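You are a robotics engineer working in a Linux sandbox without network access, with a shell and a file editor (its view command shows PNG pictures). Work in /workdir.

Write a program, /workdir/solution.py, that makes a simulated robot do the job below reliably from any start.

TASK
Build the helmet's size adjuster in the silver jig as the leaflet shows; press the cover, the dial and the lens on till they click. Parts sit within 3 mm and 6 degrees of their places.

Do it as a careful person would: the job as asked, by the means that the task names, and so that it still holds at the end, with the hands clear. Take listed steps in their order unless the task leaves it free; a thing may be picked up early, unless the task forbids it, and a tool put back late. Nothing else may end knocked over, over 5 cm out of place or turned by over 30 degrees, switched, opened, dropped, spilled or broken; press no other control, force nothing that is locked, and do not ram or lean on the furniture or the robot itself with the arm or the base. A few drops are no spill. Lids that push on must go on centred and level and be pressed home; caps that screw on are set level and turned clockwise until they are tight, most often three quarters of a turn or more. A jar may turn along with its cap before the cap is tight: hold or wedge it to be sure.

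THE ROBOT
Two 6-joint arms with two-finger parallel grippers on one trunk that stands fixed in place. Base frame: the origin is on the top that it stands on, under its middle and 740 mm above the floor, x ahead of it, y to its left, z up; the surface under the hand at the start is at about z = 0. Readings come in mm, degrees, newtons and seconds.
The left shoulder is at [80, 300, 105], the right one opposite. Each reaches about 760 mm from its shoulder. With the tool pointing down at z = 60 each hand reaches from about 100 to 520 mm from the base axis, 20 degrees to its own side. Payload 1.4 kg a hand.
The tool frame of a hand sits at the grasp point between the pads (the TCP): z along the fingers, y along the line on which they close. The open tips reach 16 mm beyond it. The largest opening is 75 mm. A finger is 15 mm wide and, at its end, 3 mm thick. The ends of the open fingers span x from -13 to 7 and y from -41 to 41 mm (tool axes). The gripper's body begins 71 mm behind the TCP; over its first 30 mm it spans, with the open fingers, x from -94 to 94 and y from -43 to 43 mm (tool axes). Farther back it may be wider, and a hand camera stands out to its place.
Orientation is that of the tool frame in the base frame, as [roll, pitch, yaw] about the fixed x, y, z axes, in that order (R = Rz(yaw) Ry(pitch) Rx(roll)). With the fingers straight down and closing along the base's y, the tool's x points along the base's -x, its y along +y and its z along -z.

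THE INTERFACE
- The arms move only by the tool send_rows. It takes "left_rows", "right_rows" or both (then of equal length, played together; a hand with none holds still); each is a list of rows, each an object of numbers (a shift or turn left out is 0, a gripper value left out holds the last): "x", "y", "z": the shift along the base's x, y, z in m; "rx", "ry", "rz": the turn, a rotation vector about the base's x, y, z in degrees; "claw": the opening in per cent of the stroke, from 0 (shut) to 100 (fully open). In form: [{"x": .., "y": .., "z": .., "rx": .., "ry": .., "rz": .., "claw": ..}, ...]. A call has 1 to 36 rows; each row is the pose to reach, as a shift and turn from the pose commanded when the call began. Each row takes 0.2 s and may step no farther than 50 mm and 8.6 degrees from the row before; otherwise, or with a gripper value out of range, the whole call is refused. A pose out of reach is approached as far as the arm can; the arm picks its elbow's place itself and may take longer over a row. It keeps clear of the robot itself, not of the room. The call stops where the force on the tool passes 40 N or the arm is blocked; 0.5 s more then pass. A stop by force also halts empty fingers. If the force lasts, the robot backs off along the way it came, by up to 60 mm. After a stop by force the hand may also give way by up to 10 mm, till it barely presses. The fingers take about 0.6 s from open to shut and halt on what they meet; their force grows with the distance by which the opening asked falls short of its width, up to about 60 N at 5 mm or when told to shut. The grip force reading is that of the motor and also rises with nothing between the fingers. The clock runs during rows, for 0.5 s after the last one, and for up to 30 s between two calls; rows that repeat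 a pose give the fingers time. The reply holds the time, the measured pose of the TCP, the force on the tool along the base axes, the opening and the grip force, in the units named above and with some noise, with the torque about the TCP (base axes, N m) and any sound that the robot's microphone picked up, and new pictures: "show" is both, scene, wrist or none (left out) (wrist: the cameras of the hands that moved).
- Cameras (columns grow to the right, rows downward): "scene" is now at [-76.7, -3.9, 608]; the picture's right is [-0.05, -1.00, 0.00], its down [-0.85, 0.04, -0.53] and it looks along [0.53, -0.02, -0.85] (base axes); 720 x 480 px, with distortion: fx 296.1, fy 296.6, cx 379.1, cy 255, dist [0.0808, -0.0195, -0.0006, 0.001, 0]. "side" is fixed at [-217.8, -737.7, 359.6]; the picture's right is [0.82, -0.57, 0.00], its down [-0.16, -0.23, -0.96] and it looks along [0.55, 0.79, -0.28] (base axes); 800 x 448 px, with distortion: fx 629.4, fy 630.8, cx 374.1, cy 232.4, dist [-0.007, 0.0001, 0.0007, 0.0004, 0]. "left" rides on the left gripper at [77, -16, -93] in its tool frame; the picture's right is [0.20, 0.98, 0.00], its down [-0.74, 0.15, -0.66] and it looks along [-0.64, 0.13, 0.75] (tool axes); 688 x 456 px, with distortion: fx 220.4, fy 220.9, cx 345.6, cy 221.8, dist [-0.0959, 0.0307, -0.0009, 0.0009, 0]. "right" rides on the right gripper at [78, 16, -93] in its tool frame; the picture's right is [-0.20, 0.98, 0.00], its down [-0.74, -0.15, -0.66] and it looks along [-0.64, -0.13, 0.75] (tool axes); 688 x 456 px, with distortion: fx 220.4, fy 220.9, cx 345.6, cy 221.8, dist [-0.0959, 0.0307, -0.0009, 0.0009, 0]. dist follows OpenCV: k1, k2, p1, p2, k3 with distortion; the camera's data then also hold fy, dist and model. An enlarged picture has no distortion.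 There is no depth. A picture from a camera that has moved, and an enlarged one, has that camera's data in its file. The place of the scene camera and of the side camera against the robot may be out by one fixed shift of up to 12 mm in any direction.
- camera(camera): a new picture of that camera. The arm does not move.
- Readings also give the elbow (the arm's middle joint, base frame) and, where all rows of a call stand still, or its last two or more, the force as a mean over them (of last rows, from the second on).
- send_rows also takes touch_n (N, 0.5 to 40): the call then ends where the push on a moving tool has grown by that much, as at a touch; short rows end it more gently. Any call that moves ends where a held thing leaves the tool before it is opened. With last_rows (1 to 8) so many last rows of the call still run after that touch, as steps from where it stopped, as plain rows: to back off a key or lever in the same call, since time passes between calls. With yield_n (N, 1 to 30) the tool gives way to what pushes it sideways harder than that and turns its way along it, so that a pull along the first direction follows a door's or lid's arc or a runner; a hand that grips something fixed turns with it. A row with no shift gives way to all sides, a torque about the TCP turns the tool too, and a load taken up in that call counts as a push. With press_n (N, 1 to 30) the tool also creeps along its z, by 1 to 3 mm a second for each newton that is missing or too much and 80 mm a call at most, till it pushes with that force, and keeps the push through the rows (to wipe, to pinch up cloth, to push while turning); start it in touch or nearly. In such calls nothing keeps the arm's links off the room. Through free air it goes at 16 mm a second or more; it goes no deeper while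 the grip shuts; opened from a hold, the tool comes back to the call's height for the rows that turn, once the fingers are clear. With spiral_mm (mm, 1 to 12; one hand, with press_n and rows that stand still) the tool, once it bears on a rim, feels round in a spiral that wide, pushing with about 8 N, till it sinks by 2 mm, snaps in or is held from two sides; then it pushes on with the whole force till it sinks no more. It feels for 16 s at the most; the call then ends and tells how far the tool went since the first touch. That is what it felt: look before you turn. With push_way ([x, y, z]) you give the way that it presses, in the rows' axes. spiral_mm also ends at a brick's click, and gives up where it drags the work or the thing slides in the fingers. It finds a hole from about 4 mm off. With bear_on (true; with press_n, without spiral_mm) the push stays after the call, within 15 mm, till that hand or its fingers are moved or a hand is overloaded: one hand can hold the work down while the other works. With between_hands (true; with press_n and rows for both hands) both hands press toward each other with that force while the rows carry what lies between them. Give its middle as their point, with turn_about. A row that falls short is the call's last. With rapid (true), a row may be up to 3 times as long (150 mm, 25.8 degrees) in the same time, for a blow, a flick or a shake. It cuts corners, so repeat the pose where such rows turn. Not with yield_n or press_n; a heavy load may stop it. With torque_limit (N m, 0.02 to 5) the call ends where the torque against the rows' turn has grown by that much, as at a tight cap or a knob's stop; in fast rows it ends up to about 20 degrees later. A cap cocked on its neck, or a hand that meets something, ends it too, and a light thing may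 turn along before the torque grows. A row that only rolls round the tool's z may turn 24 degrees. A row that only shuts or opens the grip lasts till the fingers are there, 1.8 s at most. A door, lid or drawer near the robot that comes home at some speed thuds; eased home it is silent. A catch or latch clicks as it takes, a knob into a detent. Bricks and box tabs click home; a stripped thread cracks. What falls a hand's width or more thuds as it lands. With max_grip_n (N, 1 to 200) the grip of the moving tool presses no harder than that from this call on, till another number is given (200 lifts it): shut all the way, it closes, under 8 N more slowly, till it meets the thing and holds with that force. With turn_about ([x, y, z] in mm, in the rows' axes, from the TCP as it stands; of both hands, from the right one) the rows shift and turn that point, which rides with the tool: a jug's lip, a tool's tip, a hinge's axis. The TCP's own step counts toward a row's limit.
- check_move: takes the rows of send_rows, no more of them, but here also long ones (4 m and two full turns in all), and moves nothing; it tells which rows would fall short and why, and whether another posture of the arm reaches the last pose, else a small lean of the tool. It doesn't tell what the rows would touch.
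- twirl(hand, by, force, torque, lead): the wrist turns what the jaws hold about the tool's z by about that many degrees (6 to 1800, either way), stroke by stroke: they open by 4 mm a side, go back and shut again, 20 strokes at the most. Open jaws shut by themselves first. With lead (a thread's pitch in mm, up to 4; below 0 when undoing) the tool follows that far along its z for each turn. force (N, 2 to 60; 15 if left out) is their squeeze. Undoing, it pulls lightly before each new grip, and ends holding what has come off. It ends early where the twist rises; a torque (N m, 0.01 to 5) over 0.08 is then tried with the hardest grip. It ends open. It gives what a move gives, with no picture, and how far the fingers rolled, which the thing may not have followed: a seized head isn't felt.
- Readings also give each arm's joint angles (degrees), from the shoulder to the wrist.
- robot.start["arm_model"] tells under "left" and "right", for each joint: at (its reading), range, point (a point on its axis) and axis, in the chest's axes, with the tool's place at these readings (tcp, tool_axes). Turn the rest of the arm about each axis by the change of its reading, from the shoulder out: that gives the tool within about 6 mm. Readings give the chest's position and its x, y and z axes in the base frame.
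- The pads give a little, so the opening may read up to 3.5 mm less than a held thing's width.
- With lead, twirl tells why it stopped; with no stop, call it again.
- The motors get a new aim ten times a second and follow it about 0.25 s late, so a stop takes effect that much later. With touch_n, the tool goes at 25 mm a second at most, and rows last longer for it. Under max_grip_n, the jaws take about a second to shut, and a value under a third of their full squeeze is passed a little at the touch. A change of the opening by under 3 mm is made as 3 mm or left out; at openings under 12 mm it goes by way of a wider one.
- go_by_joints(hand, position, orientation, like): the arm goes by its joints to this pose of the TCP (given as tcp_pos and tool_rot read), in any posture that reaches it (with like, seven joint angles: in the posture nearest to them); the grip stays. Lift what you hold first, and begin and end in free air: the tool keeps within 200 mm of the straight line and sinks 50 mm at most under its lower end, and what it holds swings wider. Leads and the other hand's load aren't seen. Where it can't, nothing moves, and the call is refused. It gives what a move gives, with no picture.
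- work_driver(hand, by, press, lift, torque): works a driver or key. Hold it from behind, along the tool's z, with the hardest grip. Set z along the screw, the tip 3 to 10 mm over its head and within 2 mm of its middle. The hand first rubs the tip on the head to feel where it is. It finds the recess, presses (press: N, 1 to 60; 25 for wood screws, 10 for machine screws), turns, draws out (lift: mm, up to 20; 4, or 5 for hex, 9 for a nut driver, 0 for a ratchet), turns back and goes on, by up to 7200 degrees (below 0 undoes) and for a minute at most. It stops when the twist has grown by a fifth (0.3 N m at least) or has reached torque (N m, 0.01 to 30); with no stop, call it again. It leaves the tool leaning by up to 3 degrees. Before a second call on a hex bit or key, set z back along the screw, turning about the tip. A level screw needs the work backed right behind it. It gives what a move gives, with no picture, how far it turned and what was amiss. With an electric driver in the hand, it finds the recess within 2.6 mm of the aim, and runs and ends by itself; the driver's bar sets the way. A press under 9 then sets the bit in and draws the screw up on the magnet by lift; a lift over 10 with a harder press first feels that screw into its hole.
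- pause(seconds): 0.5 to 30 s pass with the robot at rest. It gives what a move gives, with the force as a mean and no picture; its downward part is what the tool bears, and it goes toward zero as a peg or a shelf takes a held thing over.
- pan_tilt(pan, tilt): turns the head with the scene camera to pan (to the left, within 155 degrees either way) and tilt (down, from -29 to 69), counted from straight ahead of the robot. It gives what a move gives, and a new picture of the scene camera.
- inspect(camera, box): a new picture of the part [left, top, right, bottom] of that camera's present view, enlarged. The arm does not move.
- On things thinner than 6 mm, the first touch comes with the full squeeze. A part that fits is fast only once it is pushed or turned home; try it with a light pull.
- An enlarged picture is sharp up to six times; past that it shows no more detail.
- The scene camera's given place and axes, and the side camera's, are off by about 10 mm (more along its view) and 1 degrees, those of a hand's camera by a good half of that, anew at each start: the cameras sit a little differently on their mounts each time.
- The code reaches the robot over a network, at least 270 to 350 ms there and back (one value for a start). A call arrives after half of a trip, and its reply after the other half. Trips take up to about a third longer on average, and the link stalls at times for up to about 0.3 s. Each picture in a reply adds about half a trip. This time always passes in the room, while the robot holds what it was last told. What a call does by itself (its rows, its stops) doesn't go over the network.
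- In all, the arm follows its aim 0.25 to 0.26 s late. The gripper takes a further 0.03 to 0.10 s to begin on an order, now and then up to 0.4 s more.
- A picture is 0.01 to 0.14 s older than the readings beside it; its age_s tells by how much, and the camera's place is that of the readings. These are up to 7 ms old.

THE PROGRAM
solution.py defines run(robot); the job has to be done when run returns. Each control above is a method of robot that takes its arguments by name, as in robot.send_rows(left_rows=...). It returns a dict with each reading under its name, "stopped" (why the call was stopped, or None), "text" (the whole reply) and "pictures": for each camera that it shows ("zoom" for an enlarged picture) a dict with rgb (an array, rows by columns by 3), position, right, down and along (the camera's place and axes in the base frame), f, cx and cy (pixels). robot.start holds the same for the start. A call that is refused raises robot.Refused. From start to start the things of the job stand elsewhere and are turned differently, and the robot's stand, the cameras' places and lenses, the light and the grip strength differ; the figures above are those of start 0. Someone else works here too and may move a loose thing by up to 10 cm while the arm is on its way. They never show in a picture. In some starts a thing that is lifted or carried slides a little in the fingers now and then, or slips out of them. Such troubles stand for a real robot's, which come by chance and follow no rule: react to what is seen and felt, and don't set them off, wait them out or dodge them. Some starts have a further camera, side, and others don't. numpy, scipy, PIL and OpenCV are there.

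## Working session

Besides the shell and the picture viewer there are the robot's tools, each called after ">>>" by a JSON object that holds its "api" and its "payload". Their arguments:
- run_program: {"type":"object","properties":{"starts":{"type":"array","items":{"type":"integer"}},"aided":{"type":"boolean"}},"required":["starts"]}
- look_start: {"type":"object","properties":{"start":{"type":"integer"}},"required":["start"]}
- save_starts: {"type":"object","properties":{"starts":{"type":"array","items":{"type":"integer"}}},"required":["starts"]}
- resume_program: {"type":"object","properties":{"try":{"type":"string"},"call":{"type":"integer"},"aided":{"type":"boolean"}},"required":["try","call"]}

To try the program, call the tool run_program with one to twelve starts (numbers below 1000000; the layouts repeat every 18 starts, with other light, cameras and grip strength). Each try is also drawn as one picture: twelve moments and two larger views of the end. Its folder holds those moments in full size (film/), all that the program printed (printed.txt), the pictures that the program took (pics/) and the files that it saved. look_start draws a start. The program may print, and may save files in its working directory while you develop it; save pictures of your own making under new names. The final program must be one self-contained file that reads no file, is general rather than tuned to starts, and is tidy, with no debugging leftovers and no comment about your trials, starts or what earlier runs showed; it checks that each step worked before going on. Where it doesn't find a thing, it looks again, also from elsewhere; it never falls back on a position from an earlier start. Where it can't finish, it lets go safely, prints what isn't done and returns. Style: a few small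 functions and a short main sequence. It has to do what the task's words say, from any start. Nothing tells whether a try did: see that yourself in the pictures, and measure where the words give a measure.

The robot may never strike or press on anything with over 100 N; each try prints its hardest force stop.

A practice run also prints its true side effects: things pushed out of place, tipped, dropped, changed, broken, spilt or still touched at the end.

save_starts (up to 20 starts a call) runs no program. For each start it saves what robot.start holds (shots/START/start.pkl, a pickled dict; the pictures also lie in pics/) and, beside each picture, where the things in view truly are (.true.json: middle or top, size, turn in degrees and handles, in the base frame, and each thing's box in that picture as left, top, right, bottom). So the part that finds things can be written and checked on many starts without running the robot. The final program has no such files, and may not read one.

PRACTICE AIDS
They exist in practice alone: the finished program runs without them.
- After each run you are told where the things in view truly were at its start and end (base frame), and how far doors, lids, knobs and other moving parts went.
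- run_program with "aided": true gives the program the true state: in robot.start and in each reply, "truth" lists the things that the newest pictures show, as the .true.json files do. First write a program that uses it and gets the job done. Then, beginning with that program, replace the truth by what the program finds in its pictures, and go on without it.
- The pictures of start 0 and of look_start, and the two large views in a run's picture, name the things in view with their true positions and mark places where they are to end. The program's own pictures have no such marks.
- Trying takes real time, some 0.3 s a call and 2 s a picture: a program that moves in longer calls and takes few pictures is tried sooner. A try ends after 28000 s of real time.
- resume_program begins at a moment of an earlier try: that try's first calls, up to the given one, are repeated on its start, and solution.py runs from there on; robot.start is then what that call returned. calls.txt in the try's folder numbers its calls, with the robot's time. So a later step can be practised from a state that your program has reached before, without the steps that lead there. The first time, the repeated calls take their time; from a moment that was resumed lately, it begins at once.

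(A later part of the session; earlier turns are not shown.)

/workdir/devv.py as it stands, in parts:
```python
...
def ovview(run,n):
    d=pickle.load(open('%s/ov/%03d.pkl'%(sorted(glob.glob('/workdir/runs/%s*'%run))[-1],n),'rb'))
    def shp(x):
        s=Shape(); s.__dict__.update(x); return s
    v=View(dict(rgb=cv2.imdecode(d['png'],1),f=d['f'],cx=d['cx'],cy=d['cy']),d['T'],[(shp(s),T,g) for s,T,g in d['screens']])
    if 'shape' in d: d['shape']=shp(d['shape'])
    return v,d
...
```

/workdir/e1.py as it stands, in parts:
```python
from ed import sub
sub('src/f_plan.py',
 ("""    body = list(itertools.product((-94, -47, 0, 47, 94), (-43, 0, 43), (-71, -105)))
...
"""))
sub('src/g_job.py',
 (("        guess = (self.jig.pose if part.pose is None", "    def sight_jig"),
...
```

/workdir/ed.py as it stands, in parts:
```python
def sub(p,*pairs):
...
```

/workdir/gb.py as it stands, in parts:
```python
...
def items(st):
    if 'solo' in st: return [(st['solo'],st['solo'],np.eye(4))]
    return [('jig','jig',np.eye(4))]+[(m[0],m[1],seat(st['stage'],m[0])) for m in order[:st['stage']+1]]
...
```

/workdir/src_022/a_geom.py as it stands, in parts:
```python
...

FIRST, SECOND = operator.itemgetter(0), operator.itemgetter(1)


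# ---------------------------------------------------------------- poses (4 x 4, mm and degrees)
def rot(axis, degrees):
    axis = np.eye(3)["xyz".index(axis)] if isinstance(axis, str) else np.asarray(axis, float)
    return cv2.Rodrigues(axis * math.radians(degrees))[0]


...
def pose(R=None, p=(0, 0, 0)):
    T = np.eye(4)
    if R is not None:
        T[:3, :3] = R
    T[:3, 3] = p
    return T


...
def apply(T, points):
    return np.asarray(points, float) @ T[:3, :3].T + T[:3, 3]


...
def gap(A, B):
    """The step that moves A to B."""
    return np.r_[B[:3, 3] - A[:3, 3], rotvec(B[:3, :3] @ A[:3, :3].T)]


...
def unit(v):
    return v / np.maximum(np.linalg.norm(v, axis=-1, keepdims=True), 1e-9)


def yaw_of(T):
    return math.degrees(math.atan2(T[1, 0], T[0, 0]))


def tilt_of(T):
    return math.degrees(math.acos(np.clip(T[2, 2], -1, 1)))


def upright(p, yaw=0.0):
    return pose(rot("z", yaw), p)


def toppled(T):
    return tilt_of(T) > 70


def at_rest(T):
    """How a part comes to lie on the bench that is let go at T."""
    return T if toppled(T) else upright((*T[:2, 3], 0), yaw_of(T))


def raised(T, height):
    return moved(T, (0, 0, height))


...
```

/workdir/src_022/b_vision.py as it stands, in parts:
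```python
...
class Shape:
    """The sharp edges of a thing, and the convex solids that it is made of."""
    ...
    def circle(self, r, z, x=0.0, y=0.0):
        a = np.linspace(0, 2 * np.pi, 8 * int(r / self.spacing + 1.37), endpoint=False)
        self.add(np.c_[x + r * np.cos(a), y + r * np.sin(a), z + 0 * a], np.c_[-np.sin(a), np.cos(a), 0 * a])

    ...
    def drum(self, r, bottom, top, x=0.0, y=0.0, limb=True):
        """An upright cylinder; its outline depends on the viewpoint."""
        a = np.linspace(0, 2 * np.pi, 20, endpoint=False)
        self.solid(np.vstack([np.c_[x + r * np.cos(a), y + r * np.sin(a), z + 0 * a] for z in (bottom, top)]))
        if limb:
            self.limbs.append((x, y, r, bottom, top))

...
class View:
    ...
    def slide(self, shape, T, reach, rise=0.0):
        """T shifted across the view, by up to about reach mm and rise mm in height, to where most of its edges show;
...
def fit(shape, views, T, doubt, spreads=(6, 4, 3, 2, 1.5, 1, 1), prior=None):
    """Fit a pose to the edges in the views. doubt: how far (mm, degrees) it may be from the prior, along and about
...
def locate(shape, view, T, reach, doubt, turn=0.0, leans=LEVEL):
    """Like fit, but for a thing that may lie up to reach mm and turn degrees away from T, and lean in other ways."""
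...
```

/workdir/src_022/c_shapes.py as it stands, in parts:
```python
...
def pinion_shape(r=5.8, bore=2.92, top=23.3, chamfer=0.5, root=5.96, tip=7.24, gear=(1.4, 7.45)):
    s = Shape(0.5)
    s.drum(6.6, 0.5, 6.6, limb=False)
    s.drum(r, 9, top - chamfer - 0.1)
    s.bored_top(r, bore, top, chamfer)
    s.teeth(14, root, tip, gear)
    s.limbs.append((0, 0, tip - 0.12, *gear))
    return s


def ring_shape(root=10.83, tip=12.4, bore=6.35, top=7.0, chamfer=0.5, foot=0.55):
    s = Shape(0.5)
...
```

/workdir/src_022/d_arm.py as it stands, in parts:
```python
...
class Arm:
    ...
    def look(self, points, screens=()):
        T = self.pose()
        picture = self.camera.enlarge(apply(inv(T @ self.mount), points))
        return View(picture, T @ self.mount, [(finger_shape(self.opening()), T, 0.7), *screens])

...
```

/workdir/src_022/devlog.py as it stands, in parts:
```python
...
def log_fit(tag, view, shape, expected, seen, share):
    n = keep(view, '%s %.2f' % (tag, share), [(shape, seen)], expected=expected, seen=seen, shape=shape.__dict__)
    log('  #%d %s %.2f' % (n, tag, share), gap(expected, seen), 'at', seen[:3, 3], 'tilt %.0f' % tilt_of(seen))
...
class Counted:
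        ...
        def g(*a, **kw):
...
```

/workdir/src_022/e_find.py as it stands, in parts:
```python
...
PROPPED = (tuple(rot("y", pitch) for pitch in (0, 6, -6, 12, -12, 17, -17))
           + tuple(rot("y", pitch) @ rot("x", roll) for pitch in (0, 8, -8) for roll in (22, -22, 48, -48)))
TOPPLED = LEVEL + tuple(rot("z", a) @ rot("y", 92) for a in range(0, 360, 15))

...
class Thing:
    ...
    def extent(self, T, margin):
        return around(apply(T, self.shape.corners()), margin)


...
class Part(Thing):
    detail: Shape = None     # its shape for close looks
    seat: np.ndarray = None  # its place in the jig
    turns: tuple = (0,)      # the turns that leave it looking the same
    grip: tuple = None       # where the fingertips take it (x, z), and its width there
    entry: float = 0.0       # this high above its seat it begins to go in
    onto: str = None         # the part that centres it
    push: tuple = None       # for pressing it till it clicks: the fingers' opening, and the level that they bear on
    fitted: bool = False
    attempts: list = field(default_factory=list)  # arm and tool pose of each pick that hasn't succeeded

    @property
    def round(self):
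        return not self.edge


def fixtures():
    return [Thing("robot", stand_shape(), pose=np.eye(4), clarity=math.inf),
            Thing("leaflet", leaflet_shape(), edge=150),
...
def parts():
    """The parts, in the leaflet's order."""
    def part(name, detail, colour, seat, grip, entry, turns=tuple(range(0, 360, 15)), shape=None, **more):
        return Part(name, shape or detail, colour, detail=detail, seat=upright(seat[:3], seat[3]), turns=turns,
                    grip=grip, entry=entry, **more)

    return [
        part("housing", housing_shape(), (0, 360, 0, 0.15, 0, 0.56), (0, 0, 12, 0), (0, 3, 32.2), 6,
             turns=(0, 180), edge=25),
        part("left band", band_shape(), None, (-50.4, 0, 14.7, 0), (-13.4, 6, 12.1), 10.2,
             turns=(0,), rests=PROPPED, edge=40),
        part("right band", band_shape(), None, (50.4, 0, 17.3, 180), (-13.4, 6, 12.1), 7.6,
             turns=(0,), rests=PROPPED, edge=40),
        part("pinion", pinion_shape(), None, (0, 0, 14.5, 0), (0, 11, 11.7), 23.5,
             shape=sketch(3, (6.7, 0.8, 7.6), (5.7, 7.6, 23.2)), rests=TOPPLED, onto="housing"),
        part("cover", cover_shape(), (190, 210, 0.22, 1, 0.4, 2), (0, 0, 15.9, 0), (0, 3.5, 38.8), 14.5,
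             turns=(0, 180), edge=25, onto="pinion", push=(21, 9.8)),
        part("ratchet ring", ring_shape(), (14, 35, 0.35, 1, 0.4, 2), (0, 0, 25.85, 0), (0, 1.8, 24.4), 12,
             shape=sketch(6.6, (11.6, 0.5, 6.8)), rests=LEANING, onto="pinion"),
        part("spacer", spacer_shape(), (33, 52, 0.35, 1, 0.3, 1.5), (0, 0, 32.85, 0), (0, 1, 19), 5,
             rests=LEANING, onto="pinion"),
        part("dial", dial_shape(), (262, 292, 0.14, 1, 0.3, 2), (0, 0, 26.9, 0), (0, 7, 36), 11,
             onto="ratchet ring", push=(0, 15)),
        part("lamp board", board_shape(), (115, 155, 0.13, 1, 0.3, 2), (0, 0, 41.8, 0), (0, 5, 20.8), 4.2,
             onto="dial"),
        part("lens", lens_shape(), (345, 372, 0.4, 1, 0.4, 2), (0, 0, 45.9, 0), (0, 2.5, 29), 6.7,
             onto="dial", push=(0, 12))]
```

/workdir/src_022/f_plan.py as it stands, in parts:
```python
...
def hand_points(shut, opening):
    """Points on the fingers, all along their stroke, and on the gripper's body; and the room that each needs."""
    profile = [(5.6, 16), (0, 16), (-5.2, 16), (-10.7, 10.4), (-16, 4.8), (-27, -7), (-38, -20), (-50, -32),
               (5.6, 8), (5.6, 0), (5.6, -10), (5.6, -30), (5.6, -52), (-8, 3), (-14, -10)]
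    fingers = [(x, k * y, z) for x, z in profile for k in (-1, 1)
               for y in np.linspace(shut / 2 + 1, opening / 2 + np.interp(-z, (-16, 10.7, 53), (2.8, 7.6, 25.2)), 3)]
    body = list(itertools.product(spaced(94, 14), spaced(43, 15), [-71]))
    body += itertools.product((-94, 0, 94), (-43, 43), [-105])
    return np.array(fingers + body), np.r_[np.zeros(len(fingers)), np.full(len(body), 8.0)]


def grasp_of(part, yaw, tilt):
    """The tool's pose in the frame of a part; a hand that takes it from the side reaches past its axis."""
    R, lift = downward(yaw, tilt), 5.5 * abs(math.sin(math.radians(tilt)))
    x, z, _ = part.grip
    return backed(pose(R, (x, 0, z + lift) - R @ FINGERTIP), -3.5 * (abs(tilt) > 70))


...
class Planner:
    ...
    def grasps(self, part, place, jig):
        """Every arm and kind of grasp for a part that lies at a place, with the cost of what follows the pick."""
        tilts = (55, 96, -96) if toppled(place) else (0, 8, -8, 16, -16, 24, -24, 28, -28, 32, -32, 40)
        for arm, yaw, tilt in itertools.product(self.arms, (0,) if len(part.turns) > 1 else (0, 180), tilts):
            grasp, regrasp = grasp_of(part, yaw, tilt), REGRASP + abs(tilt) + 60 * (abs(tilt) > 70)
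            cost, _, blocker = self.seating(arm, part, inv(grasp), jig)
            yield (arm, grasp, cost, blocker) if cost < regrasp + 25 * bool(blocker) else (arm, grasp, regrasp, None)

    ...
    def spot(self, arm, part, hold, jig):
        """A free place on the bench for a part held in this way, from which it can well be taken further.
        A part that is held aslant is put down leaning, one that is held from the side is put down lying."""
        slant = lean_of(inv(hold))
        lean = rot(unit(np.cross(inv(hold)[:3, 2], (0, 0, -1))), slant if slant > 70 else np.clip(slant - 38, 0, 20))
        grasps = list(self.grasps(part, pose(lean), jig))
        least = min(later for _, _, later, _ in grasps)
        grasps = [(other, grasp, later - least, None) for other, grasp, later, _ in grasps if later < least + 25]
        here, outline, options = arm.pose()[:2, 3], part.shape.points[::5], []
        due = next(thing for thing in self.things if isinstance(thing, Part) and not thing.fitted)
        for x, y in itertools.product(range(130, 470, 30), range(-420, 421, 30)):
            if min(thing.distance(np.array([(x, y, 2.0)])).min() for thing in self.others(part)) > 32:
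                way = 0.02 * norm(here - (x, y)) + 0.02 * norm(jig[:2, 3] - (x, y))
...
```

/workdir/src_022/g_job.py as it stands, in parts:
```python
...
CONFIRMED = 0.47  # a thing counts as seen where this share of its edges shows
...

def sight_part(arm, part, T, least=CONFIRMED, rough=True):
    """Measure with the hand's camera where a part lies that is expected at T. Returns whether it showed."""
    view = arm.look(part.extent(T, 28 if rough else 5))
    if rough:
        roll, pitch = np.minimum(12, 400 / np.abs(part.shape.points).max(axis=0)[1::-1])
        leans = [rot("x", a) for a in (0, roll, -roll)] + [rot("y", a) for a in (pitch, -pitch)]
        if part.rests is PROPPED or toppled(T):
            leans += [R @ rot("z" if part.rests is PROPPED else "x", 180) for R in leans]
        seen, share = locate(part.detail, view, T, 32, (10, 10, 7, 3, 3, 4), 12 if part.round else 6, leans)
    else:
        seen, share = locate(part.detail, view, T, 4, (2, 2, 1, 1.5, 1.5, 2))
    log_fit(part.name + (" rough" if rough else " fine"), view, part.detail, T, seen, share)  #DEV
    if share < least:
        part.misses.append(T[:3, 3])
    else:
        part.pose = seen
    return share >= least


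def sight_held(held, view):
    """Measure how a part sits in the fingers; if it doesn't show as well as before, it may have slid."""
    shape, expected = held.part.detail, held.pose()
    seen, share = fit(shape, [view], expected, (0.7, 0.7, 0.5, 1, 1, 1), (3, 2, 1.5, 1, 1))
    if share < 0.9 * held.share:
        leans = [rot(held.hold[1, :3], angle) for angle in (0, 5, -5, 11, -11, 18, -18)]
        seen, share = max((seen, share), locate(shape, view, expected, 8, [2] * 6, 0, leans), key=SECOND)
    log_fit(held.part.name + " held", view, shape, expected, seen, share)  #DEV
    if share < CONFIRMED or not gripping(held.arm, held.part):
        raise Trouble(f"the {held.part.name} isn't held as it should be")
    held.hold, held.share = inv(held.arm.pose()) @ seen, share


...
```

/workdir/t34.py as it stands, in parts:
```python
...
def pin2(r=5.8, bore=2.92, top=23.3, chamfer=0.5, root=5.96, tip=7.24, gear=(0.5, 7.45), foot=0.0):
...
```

```bash
cd /workdir && cat > t35.py <<'E'
from t34 import *
def canon(T,tilt=95,mid=np.array([0,0,12.])):
    z=T[:3,2]; R=rot('z',math.degrees(math.atan2(z[1],z[0])))@rot('y',tilt)
    return pose(R,apply(T,mid)-R@mid)
def smooth(r=5.8, bore=2.9, top=23.3, chamfer=0.5, g=(6.8,0.4,7.3)):
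    s = Shape(0.5)
    s.drum(g[0], g[1], g[2])
    s.drum(r, 8, top - chamfer - 0.1)
    s.circle(g[0]+.05,g[1]); s.circle(g[0]+.05,g[2])
    s.circle(r+.05,top-chamfer); s.circle(bore+.2,top);s.circle(bore+.2,0.4)
    return s
models=dict(old=pinion_shape(),new=pin2(gear=(.45,7.2)),smooth=smooth(),sketch=parts()[3].shape)
S=[x for x in L if x[4]>70 and x[2]!='pinion rough' and x[3]>.42]
for r,n,tag,share,tilt in S:
    v,d=ovview(r,n)
    T=d['seen']; sight=unit(v.T[:3,3]-apply(T,(0,0,12.)))
    ang=math.degrees(math.acos(sight@canon(T)[:3,2]))
    if not 70<ang<110: continue
    print(r,n,tag,share,tilt,'view angle %.0f'%ang)
    for name,m in models.items():
        out=[]
        for t in range(80,111,5):
            best=max((fit(m,[v],v.slide(m,canon(T,t)@upright((0,0,0),a),3,5)[0],(3,3,3,2,0.1,3),(4,3,2,1.5,1,1)) for a in ((0,9,-9) if name in('old','new') else (0,))),key=SECOND)
            out.append('%d:%.2f(%+.0f)'%(t,best[1],apply(best[0],(0,0,12.))[2]-6.3))
        print('   %-7s'%name,*out)
E
time python t35.py
```

```text
[{'name': 'pinion', 'centre': [313.0, -322.0, 7.0], 'size': [14.0, 14.0, 23.0], 'yaw': -85.0, 'tilt': 95, 'foot_top_z': [-4.0, 17.0], 'box': [445, 343, 465, 356]}] [{'name': 'pinion', 'centre': [231.0, -240.0, 12.0], 'size': [14.0, 14.0, 23.0], 'yaw': -160.0, 'tilt': 0, 'foot_top_z': [0.0, 23.0], 'box': [389, 328, 397, 343]}]
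42 446
017_start65 103 pinion fine 0.62 100 view angle 85
   old     80:0.36(-4) 85:0.39(-2) 90:0.46(-3) 95:0.68(-3) 100:0.61(-3) 105:0.53(-3) 110:0.53(-2)
   new     80:0.34(-2) 85:0.34(-6) 90:0.44(-5) 95:0.73(-1) 100:0.60(-1) 105:0.49(-3) 110:0.42(-5)
   smooth  80:0.29(-2) 85:0.33(-6) 90:0.44(-5) 95:0.69(-2) 100:0.52(-3) 105:0.54(+1) 110:0.43(-1)
   sketch  80:0.35(-3) 85:0.38(+1) 90:0.47(-2) 95:0.64(-2) 100:0.48(-1) 105:0.54(+2) 110:0.37(-2)
017_start65 108 pinion fine 0.64 95 view angle 86
   old     80:0.39(-3) 85:0.43(-2) 90:0.48(-3) 95:0.64(+1) 100:0.54(-4) 105:0.51(-1) 110:0.48(-1)
   new     80:0.38(-2) 85:0.41(-3) 90:0.45(-3) 95:0.73(-1) 100:0.55(-2) 105:0.45(-1) 110:0.39(-1)
   smooth  80:0.35(+0) 85:0.41(+1) 90:0.52(-2) 95:0.68(-2) 100:0.50(-1) 105:0.54(+1) 110:0.45(+1)
   sketch  80:0.38(+3) 85:0.43(+1) 90:0.48(-2) 95:0.60(+0) 100:0.53(-1) 105:0.53(+2) 110:0.45(+2)
017_start65 113 pinion fine 0.53 102 view angle 82
   old     80:0.36(-3) 85:0.40(-2) 90:0.49(-3) 95:0.54(-1) 100:0.56(+0) 105:0.55(-2) 110:0.49(-2)
   new     80:0.35(-2) 85:0.38(-4) 90:0.50(-4) 95:0.59(-3) 100:0.58(-3) 105:0.50(-1) 110:0.40(-2)
   smooth  80:0.38(-4) 85:0.44(-6) 90:0.50(-4) 95:0.54(-4) 100:0.51(-1) 105:0.48(+1) 110:0.47(+2)
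   sketch  80:0.37(+1) 85:0.39(+1) 90:0.49(-1) 95:0.51(-1) 100:0.56(+2) 105:0.57(-0) 110:0.51(+3)
017_start65 123 pinion fine 0.62 95 view angle 86
   old     80:0.38(-3) 85:0.40(-2) 90:0.50(-3) 95:0.63(+1) 100:0.56(-2) 105:0.54(-2) 110:0.52(-1)
   new     80:0.35(-2) 85:0.38(-3) 90:0.46(-4) 95:0.73(-1) 100:0.55(-2) 105:0.44(-3) 110:0.39(-2)
   smooth  80:0.33(+2) 85:0.41(-0) 90:0.51(-3) 95:0.70(-2) 100:0.52(-1) 105:0.53(+1) 110:0.46(+2)
   sketch  80:0.39(+2) 85:0.42(+1) 90:0.50(-2) 95:0.62(-1) 100:0.52(-1) 105:0.53(+2) 110:0.44(+3)
017_start65 124 pinion held 0.58 94 view angle 90
   old     80:0.35(+24) 85:0.34(+20) 90:0.50(+25) 95:0.58(+22) 100:0.51(+20) 105:0.50(+22) 110:0.38(+21)
   new     80:0.29(+18) 85:0.35(+21) 90:0.59(+24) 95:0.56(+24) 100:0.47(+22) 105:0.47(+21) 110:0.32(+19)
   smooth  80:0.32(+21) 85:0.42(+20) 90:0.55(+24) 95:0.47(+25) 100:0.60(+27) 105:0.35(+24) 110:0.29(+19)
   sketch  80:0.32(+24) 85:0.41(+23) 90:0.53(+24) 95:0.48(+26) 100:0.49(+27) 105:0.44(+20) 110:0.31(+19)
017_start83 80 pinion fine 0.56 100 view angle 81
   old     80:0.37(-3) 85:0.41(-2) 90:0.47(-3) 95:0.51(-1) 100:0.59(+0) 105:0.52(-3) 110:0.52(-3)
   new     80:0.35(-3) 85:0.37(-0) 90:0.49(-4) 95:0.58(-3) 100:0.61(-4) 105:0.50(-3) 110:0.40(-3)
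   smooth  80:0.38(-6) 85:0.38(+1) 90:0.52(-4) 95:0.54(-4) 100:0.51(-2) 105:0.47(-3) 110:0.49(-1)
   sketch  80:0.36(+2) 85:0.41(+1) 90:0.49(-1) 95:0.50(-1) 100:0.56(-2) 105:0.58(+1) 110:0.46(+2)
022_start101 50 pinion fine 0.53 92 view angle 91
   old     80:0.37(-2) 85:0.43(-2) 90:0.50(+1) 95:0.70(+2) 100:0.58(-3) 105:0.56(-2) 110:0.47(-1)
   new     80:0.36(-2) 85:0.42(-4) 90:0.59(-1) 95:0.68(-1) 100:0.53(-3) 105:0.42(-2) 110:0.34(-1)
   smooth  80:0.37(-3) 85:0.43(-3) 90:0.55(-1) 95:0.57(-2) 100:0.58(-1) 105:0.47(+1) 110:0.43(+1)
   sketch  80:0.37(+1) 85:0.44(-1) 90:0.58(-1) 95:0.68(-1) 100:0.53(+1) 105:0.42(+1) 110:0.44(+4)
022_start101 51 pinion held 0.57 92 view angle 95
   old     80:0.31(+26) 85:0.45(+29) 90:0.49(+27) 95:0.51(+23) 100:0.53(+23) 105:0.41(+25) 110:0.36(+23)
   new     80:0.28(+23) 85:0.44(+24) 90:0.52(+25) 95:0.55(+27) 100:0.44(+23) 105:0.36(+23) 110:0.24(+25)
   smooth  80:0.43(+21) 85:0.47(+23) 90:0.48(+26) 95:0.68(+27) 100:0.46(+25) 105:0.43(+28) 110:0.31(+28)
   sketch  80:0.39(+23) 85:0.52(+26) 90:0.52(+26) 95:0.68(+27) 100:0.45(+25) 105:0.27(+21) 110:0.29(+22)
022_start119 51 pinion fine 0.43 106 view angle 75
   old     80:0.36(-7) 85:0.43(-7) 90:0.50(-6) 95:0.58(-7) 100:0.42(-7) 105:0.41(-7) 110:0.46(-8)
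   new     80:0.36(-7) 85:0.40(-7) 90:0.47(-4) 95:0.60(-6) 100:0.48(-5) 105:0.40(-8) 110:0.45(-6)
   smooth  80:0.40(-6) 85:0.41(-6) 90:0.43(-4) 95:0.50(-4) 100:0.50(-5) 105:0.47(-3) 110:0.36(-8)
   sketch  80:0.38(-11) 85:0.36(-9) 90:0.42(-5) 95:0.50(-3) 100:0.50(-3) 105:0.47(-3) 110:0.53(-2)
022_start119 62 pinion fine 0.43 101 view angle 80
   old     80:0.36(-5) 85:0.37(-6) 90:0.40(-5) 95:0.53(-6) 100:0.44(-4) 105:0.45(-5) 110:0.46(-5)
   new     80:0.33(-5) 85:0.39(-3) 90:0.47(-5) 95:0.55(-4) 100:0.43(-4) 105:0.44(-3) 110:0.35(-4)
   smooth  80:0.34(-7) 85:0.37(-7) 90:0.43(-6) 95:0.48(-3) 100:0.51(-3) 105:0.50(-3) 110:0.34(-2)
   sketch  80:0.33(-7) 85:0.37(-7) 90:0.39(-7) 95:0.48(-2) 100:0.45(-4) 105:0.53(+0) 110:0.44(+3)
022_start119 74 pinion fine 0.49 107 view angle 75
   old     80:0.32(-6) 85:0.43(-6) 90:0.47(-5) 95:0.57(-7) 100:0.47(-7) 105:0.47(-6) 110:0.49(-5)
   new     80:0.29(-6) 85:0.41(-6) 90:0.40(-2) 95:0.57(-5) 100:0.49(-5) 105:0.45(-7) 110:0.48(-6)
   smooth  80:0.30(-8) 85:0.33(-6) 90:0.38(-3) 95:0.49(-4) 100:0.50(-5) 105:0.45(-7) 110:0.43(-4)
   sketch  80:0.33(-5) 85:0.32(-5) 90:0.49(-2) 95:0.50(-3) 100:0.47(-3) 105:0.49(-3) 110:0.45(-2)
022_start83 53 pinion fine 0.53 101 view angle 80
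   old     80:0.30(-3) 85:0.40(-2) 90:0.47(-2) 95:0.47(+0) 100:0.55(+0) 105:0.52(-2) 110:0.46(-2)
   new     80:0.28(-4) 85:0.39(+0) 90:0.47(+0) 95:0.56(-2) 100:0.56(-3) 105:0.45(-0) 110:0.41(-1)
   smooth  80:0.25(-0) 85:0.39(+3) 90:0.41(+2) 95:0.54(-2) 100:0.48(-1) 105:0.48(-2) 110:0.47(+0)
   sketch  80:0.27(+1) 85:0.41(+2) 90:0.49(+0) 95:0.47(-0) 100:0.49(-1) 105:0.54(+2) 110:0.45(+4)
022_start83 86 pinion fine 0.53 102 view angle 79
   old     80:0.35(-3) 85:0.40(-4) 90:0.49(-3) 95:0.48(-1) 100:0.48(-2) 105:0.55(-4) 110:0.47(-3)
   new     80:0.33(-4) 85:0.41(-2) 90:0.50(-4) 95:0.57(-3) 100:0.48(-4) 105:0.49(-2) 110:0.39(-0)
   smooth  80:0.38(-5) 85:0.43(-5) 90:0.51(-4) 95:0.53(-3) 100:0.52(-0) 105:0.54(-2) 110:0.52(-1)
   sketch  80:0.37(+1) 85:0.40(+1) 90:0.48(-1) 95:0.48(-0) 100:0.49(-4) 105:0.57(+2) 110:0.51(+1)
022_start83 91 pinion fine 0.52 101 view angle 80
   old     80:0.35(-2) 85:0.37(-2) 90:0.48(-2) 95:0.44(-0) 100:0.51(-0) 105:0.53(-3) 110:0.46(+0)
   new     80:0.33(-2) 85:0.39(-3) 90:0.48(-3) 95:0.53(-2) 100:0.52(-3) 105:0.45(-1) 110:0.37(+0)
   smooth  80:0.32(+1) 85:0.42(+5) 90:0.42(+0) 95:0.51(-2) 100:0.47(+0) 105:0.42(+2) 110:0.50(+5)
   sketch  80:0.35(+3) 85:0.40(+3) 90:0.48(+0) 95:0.45(-2) 100:0.49(-2) 105:0.53(+3) 110:0.48(+5)
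022_start83 96 pinion fine 0.56 100 view angle 81
   old     80:0.37(-2) 85:0.39(-2) 90:0.48(-3) 95:0.52(-3) 100:0.57(+0) 105:0.52(-3) 110:0.49(-2)
   new     80:0.36(-2) 85:0.37(-2) 90:0.49(-3) 95:0.56(-2) 100:0.59(-3) 105:0.43(-2) 110:0.39(-2)
   smooth  80:0.36(-4) 85:0.42(-5) 90:0.51(-3) 95:0.55(-3) 100:0.51(-0) 105:0.53(-1) 110:0.50(-0)
   sketch  80:0.34(+3) 85:0.37(+3) 90:0.48(-0) 95:0.52(+0) 100:0.55(-2) 105:0.50(+2) 110:0.54(+4)
022_start83 106 pinion fine 0.56 101 view angle 80
   old     80:0.36(-3) 85:0.40(-3) 90:0.50(-2) 95:0.49(-0) 100:0.55(-1) 105:0.54(-3) 110:0.47(-3)
   new     80:0.35(-2) 85:0.44(-1) 90:0.51(-3) 95:0.56(-2) 100:0.54(-3) 105:0.48(-2) 110:0.38(-1)
   smooth  80:0.38(-4) 85:0.39(+1) 90:0.44(+0) 95:0.50(-2) 100:0.48(+0) 105:0.53(-2) 110:0.49(-0)
   sketch  80:0.37(+1) 85:0.41(+2) 90:0.49(+0) 95:0.48(-0) 100:0.52(-3) 105:0.54(+3) 110:0.51(+5)
022_start83 111 pinion fine 0.56 100 view angle 81
   old     80:0.35(-2) 85:0.40(-1) 90:0.47(-2) 95:0.47(-0) 100:0.56(+1) 105:0.51(-1) 110:0.49(-2)
   new     80:0.32(-2) 85:0.37(+1) 90:0.48(-3) 95:0.55(-2) 100:0.58(-2) 105:0.47(-1) 110:0.40(-1)
   smooth  80:0.31(-1) 85:0.38(+2) 90:0.43(-0) 95:0.52(-3) 100:0.51(-0) 105:0.50(-3) 110:0.47(+0)
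   sketch  80:0.35(+2) 85:0.41(+2) 90:0.47(+0) 95:0.49(+0) 100:0.52(-1) 105:0.60(+2) 110:0.50(+4)
022_start83 116 pinion fine 0.53 101 view angle 80
   old     80:0.37(-2) 85:0.39(-2) 90:0.48(-2) 95:0.48(-0) 100:0.55(+0) 105:0.52(-2) 110:0.47(+1)
   new     80:0.32(-2) 85:0.37(-1) 90:0.49(-3) 95:0.57(-2) 100:0.54(-3) 105:0.45(+0) 110:0.40(+0)
   smooth  80:0.36(-2) 85:0.38(+3) 90:0.41(+2) 95:0.51(-2) 100:0.50(+0) 105:0.47(+2) 110:0.49(+5)
   sketch  80:0.38(+1) 85:0.40(+1) 90:0.47(-0) 95:0.48(-0) 100:0.51(+4) 105:0.56(+2) 110:0.49(+5)
real	0m40.465s
user	0m30.801s
sys	0m0.215s
```

```bash
cd /workdir && cat > t36.py <<'E'
from t34 import *
models=dict(old=pinion_shape(),new=pin2(gear=(.45,7.3)),mid=pin2(gear=(.8,7.35)),new2=pin2(gear=(.6,7.4),tip=7.28))
for tag in ('pinion fine','pinion held','pinion seated'):
  S=[x for x in L if x[4]<20 and x[2]==tag][::3]
  R={k:[] for k in models}
  for r,n,_,share,tilt in S:
    v,d=ovview(r,n)
    doubt={'pinion fine':(2,2,1,1.5,1.5,2),'pinion held':(.7,.7,.5,1,1,1),'pinion seated':(.7,.7,.1,.1,.1,3)}[tag]
    for k,m in models.items():
        T,s=fit(m,[v],d['seen'],doubt,(2,1.5,1,1))
        cam=v.T[:3,3]-T[:3,3]; h=unit(cam*(1,1,0)); g=gap(d['seen'],T)
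        R[k].append((s,g[:3]@h,g[2],g[3:]@np.cross(h,(0,0,1))))
  for k in R: print(tag,k,len(S),np.mean(R[k],0),np.std(R[k],0),np.min(R[k],0)[0].round(2))
E
time python t36.py
```

```text
[{'name': 'pinion', 'centre': [313.0, -322.0, 7.0], 'size': [14.0, 14.0, 23.0], 'yaw': -85.0, 'tilt': 95, 'foot_top_z': [-4.0, 17.0], 'box': [445, 343, 465, 356]}] [{'name': 'pinion', 'centre': [231.0, -240.0, 12.0], 'size': [14.0, 14.0, 23.0], 'yaw': -160.0, 'tilt': 0, 'foot_top_z': [0.0, 23.0], 'box': [389, 328, 397, 343]}]
42 446
pinion fine old 12 [ 0.7  -0.05 -0.1   0.03] [0.04 0.04 0.08 0.02] 0.6
pinion fine new 12 [ 0.68 -0.45 -0.37 -0.54] [0.04 0.19 0.12 0.3 ] 0.57
pinion fine mid 12 [ 0.7  -0.42 -0.33 -0.53] [0.04 0.06 0.07 0.06] 0.59
pinion fine new2 12 [ 0.68 -0.43 -0.39 -0.44] [0.04 0.17 0.12 0.25] 0.57
pinion held old 36 [0.73 0.   0.   0.  ] [0.05 0.02 0.03 0.01] 0.6
pinion held new 36 [ 0.68 -0.94 -0.66 -1.  ] [0.05 0.19 0.14 0.17] 0.56
pinion held mid 36 [ 0.7  -0.61 -0.43 -0.66] [0.05 0.09 0.07 0.05] 0.58
pinion held new2 36 [ 0.68 -0.85 -0.6  -0.9 ] [0.05 0.13 0.1  0.08] 0.56
pinion seated old 102 [0.3  0.03 0.02 0.01] [0.37 0.09 0.04 0.03] 0.0
pinion seated new 102 [0.3  0.02 0.02 0.  ] [0.37 0.12 0.04 0.02] 0.0
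pinion seated mid 102 [0.31 0.03 0.02 0.01] [0.37 0.11 0.04 0.03] 0.0
pinion seated new2 102 [0.3  0.02 0.02 0.  ] [0.37 0.12 0.04 0.02] 0.0
real	0m13.650s
user	0m8.810s
sys	0m0.323s
```

```bash
cd /workdir && cat ed.py t7.py t24.py && cat > e2.py <<'E'
from ed import sub
sub('src/a_geom.py',('''def at_rest(T):
    """How a part comes to lie on the bench that is let go at T."""
    return T if toppled(T) else upright((*T[:2, 3], 0), yaw_of(T))
''','''def lying(T):
    """A toppled pose, tipped about the part's middle to the slope at which it lies on its gear and its top rim."""
    R = rot(unit(np.cross((0, 0, 1), T[:3, 2])), LYING - tilt_of(T)) @ T[:3, :3]
    return pose(R, apply(T, (0, 0, 12)) - 12 * R[:, 2])


def at_rest(T):
    """How a part comes to lie on the bench that is let go at T."""
    return lying(raised(T, 7.5 - T[2, 3])) if toppled(T) else upright((*T[:2, 3], 0), yaw_of(T))
'''),
('''FIRST, SECOND = operator.itemgetter(0), operator.itemgetter(1)
''','''FIRST, SECOND = operator.itemgetter(0), operator.itemgetter(1)
LYING = 95  # the tilt of the pinion when it lies on its side
'''))
sub('src/c_shapes.py',('''    s.limbs.append((0, 0, tip - 0.12, *gear))
    return s
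''','''    s.limbs.append((0, 0, tip - 0.12, *gear))
    s.circle(bore + chamfer, 0)
    s.circle(bore, chamfer)
    return s
'''))
sub('src/e_find.py',('rot("y", 92)','rot("y", LYING)'),
('''    detail: Shape = None     # its shape for close looks
''','''    detail: Shape = None     # its shape for close looks
    profile: Shape = None    # the same, when it lies on its side
'''),
('''    @property
    def round(self):
        return not self.edge
''','''    @property
    def round(self):
        return not self.edge

    def looks(self, T):
        return self.profile if self.profile and toppled(T) else self.detail
'''),
('''rests=TOPPLED, onto="housing"),''','''rests=TOPPLED, onto="housing",
             profile=pinion_shape(gear=(0.45, 7.2))),'''))
sub('src/f_plan.py',('-3.5 * (abs(tilt) > 70))','-np.interp(abs(tilt), (45, LYING), (0, 3.5)))'),
('tilts = (55, 96, -96) if','tilts = (60, -60, LYING, -LYING) if'),
('np.clip(slant - 38, 0, 20)','np.clip(slant - 39, 0, 20)'),
('np.full(len(body), 8.0)','np.full(len(body), 12.0)'))
sub('src/g_job.py',(('def sight_part(','def sight_held('),'''def leans_of(part, T):
    """Other ways, as turns in its own frame, in which a part may rest that is thought to be at T."""
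    if toppled(T):
        return [rot(T[2, :3], a) for a in (0, 10, -10, 180, 170, -170)]
    roll, pitch = np.minimum(12, 400 / np.abs(part.shape.points).max(axis=0)[1::-1])
    leans = [rot("x", a) for a in (0, roll, -roll)] + [rot("y", a) for a in (pitch, -pitch)]
    return leans + [R @ rot("z", 180) for R in leans if part.rests is PROPPED]


def sight_part(arm, part, T, least=CONFIRMED, rough=True):
    """Measure with the hand's camera where a part lies that is expected at T. Returns whether it showed."""
    T = lying(T) if toppled(T) else T
    shape, view = part.looks(T), arm.look(part.extent(T, 28 if rough else 5))
    if rough:
        seen, share = locate(shape, view, T, 32, (10, 10, 7, 3, 3, 4), 12 if part.round else 6, leans_of(part, T))
    else:
        seen, share = locate(shape, view, T, 4, (2, 2, 1, 1.5, 1.5, 2), 12 * toppled(T))
    log_fit(part.name + (" rough" if rough else " fine"), view, shape, T, seen, share)  #DEV
    if share < least:
        part.misses.append(T[:3, 3])
    else:
        part.pose = lying(seen) if toppled(T) else seen
    return share >= least


'''),
('shape, expected = held.part.detail, held.pose()','shape, expected = held.part.looks(held.pose()), held.pose()'))
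E
python e2.py; grep -n "def sight_held" -B3 -A3 src/g_job.py
```

```text
def sub(p,*pairs):
    s=open(p).read()
    for a,b in pairs:
        if isinstance(a,tuple):
            i=s.index(a[0]); j=s.index(a[1],i) if a[1] else len(s); s=s[:i]+b+s[j:]
        else:
            assert s.count(a)==1,(p,a,s.count(a)); s=s.replace(a,b)
    open(p,'w').write(s)
# offline planner test
from devv import *
for k in map(int,sys.argv[1:]):
    r=FakeRobot(k); r.pan_tilt=lambda **kw:None; b=Bench(r); W=pickle.load(open('worlds/%d.pkl'%k,'rb'))
    for t in b.things: t.pose=W[t.name]
    def put(arm,T):
        arm.reply=dict(arm.reply); arm.reply[arm.side+'_tcp_pos']=T[:3,3]; arm.reply[arm.side+'_tool_rot']=Rotation.from_matrix(T[:3,:3]).as_euler('xyz',degrees=True)
    for a in b.arms: put(a,a.tool([120*a.sign,280,180,0,0,0]))
    P,J=b.planner,b.jig.pose; out=[]; t0=time.time(); rooms=[]
    try:
      for part in b.parts:
        for _ in range(4):
            bl=P.in_the_way(part,part.pose,0) or P.in_the_way(part,raised(J@part.seat,-5),5) or P.pick(part,J)[2]
            m=bl or part; arm,g,_=P.pick(m,J); c=P.cost; T=m.pose@g
            P.route(arm,backed(T,35)); rooms.append(P.route_room)
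            s='%s:%s c%.0f l%.0f r%.0f'%(m.name.split()[-1][:3],arm.side[0],c,lean_of(T),P.room(arm,T,m,m.grip[2]+GAP)[0]); put(arm,raised(T,28))
            cost,goal,b2=P.seating(arm,m,inv(g),J)
            if m is not part or cost==math.inf or b2:
                goal=P.spot(arm,m,inv(g),J); P.route(arm,raised(goal@g,28),m,inv(g)); rooms.append(P.route_room)
                m.pose=at_rest(goal); out.append(s+' ->(%.0f,%.0f l%.0f)'%(*goal[:2,3],lean_of(goal@g))); put(arm,backed(goal@g,32))
            else:
                P.route(arm,raised(goal@g,30),m,inv(g)); rooms.append(P.route_room)
                m.pose=goal; m.fitted=True; out.append(s+('>l%.0f'%lean_of(goal@g) if lean_of(goal@g)>1 else '')); put(arm,backed(goal@g,32)); break
        else: out.append('FAILED')
    except Trouble as e: out.append(str(e))
    print(k,' | '.join(out),'minroom %.0f'%min(rooms),'%.0fs'%(time.time()-t0),flush=True)
from devv import *
k=int(sys.argv[1]); name=sys.argv[2]
r=FakeRobot(k); r.pan_tilt=lambda **kw:None; b=Bench(r); W=pickle.load(open('worlds/%d.pkl'%k,'rb'))
for t in b.things: t.pose=W[t.name]; print(t.name,t.pose[:3,3],round(yaw_of(t.pose)),round(tilt_of(t.pose)), t.pose[:3,2])
P,J=b.planner,b.jig.pose
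part=[p for p in b.parts if p.name==name][0]
for p in b.parts[:b.parts.index(part)]: p.pose=J@p.seat; p.fitted=True
for arm,grasp,later,bl in P.grasps(part,part.pose,J):
    rows=[]
    for turn in part.turns:
        T=part.pose@upright((0,0,0),turn)@grasp
        sl=arm.slack(T, backed(T, 40), raised(T, 22))
        rm=P.room(arm,T,part,part.grip[2]+GAP)
        if sl>-35 and rm[0]>-30: print(arm.side,turn,'tilt %.0f'%lean_of(grasp),'later %.0f'%later,'lean %.0f'%lean_of(T),'slack %.1f'%sl,arm.joints(T),'room %.1f'%rm[0],rm[1] and rm[1].name)
200-    return share >= least
201-
202-
203:def sight_held(held, view):
204-    """Measure how a part sits in the fingers; if it doesn't show as well as before, it may have slid."""
205-    shape, expected = held.part.looks(held.pose()), held.pose()
206-    seen, share = fit(shape, [view], expected, (0.7, 0.7, 0.5, 1, 1, 1), (3, 2, 1.5, 1, 1))
```

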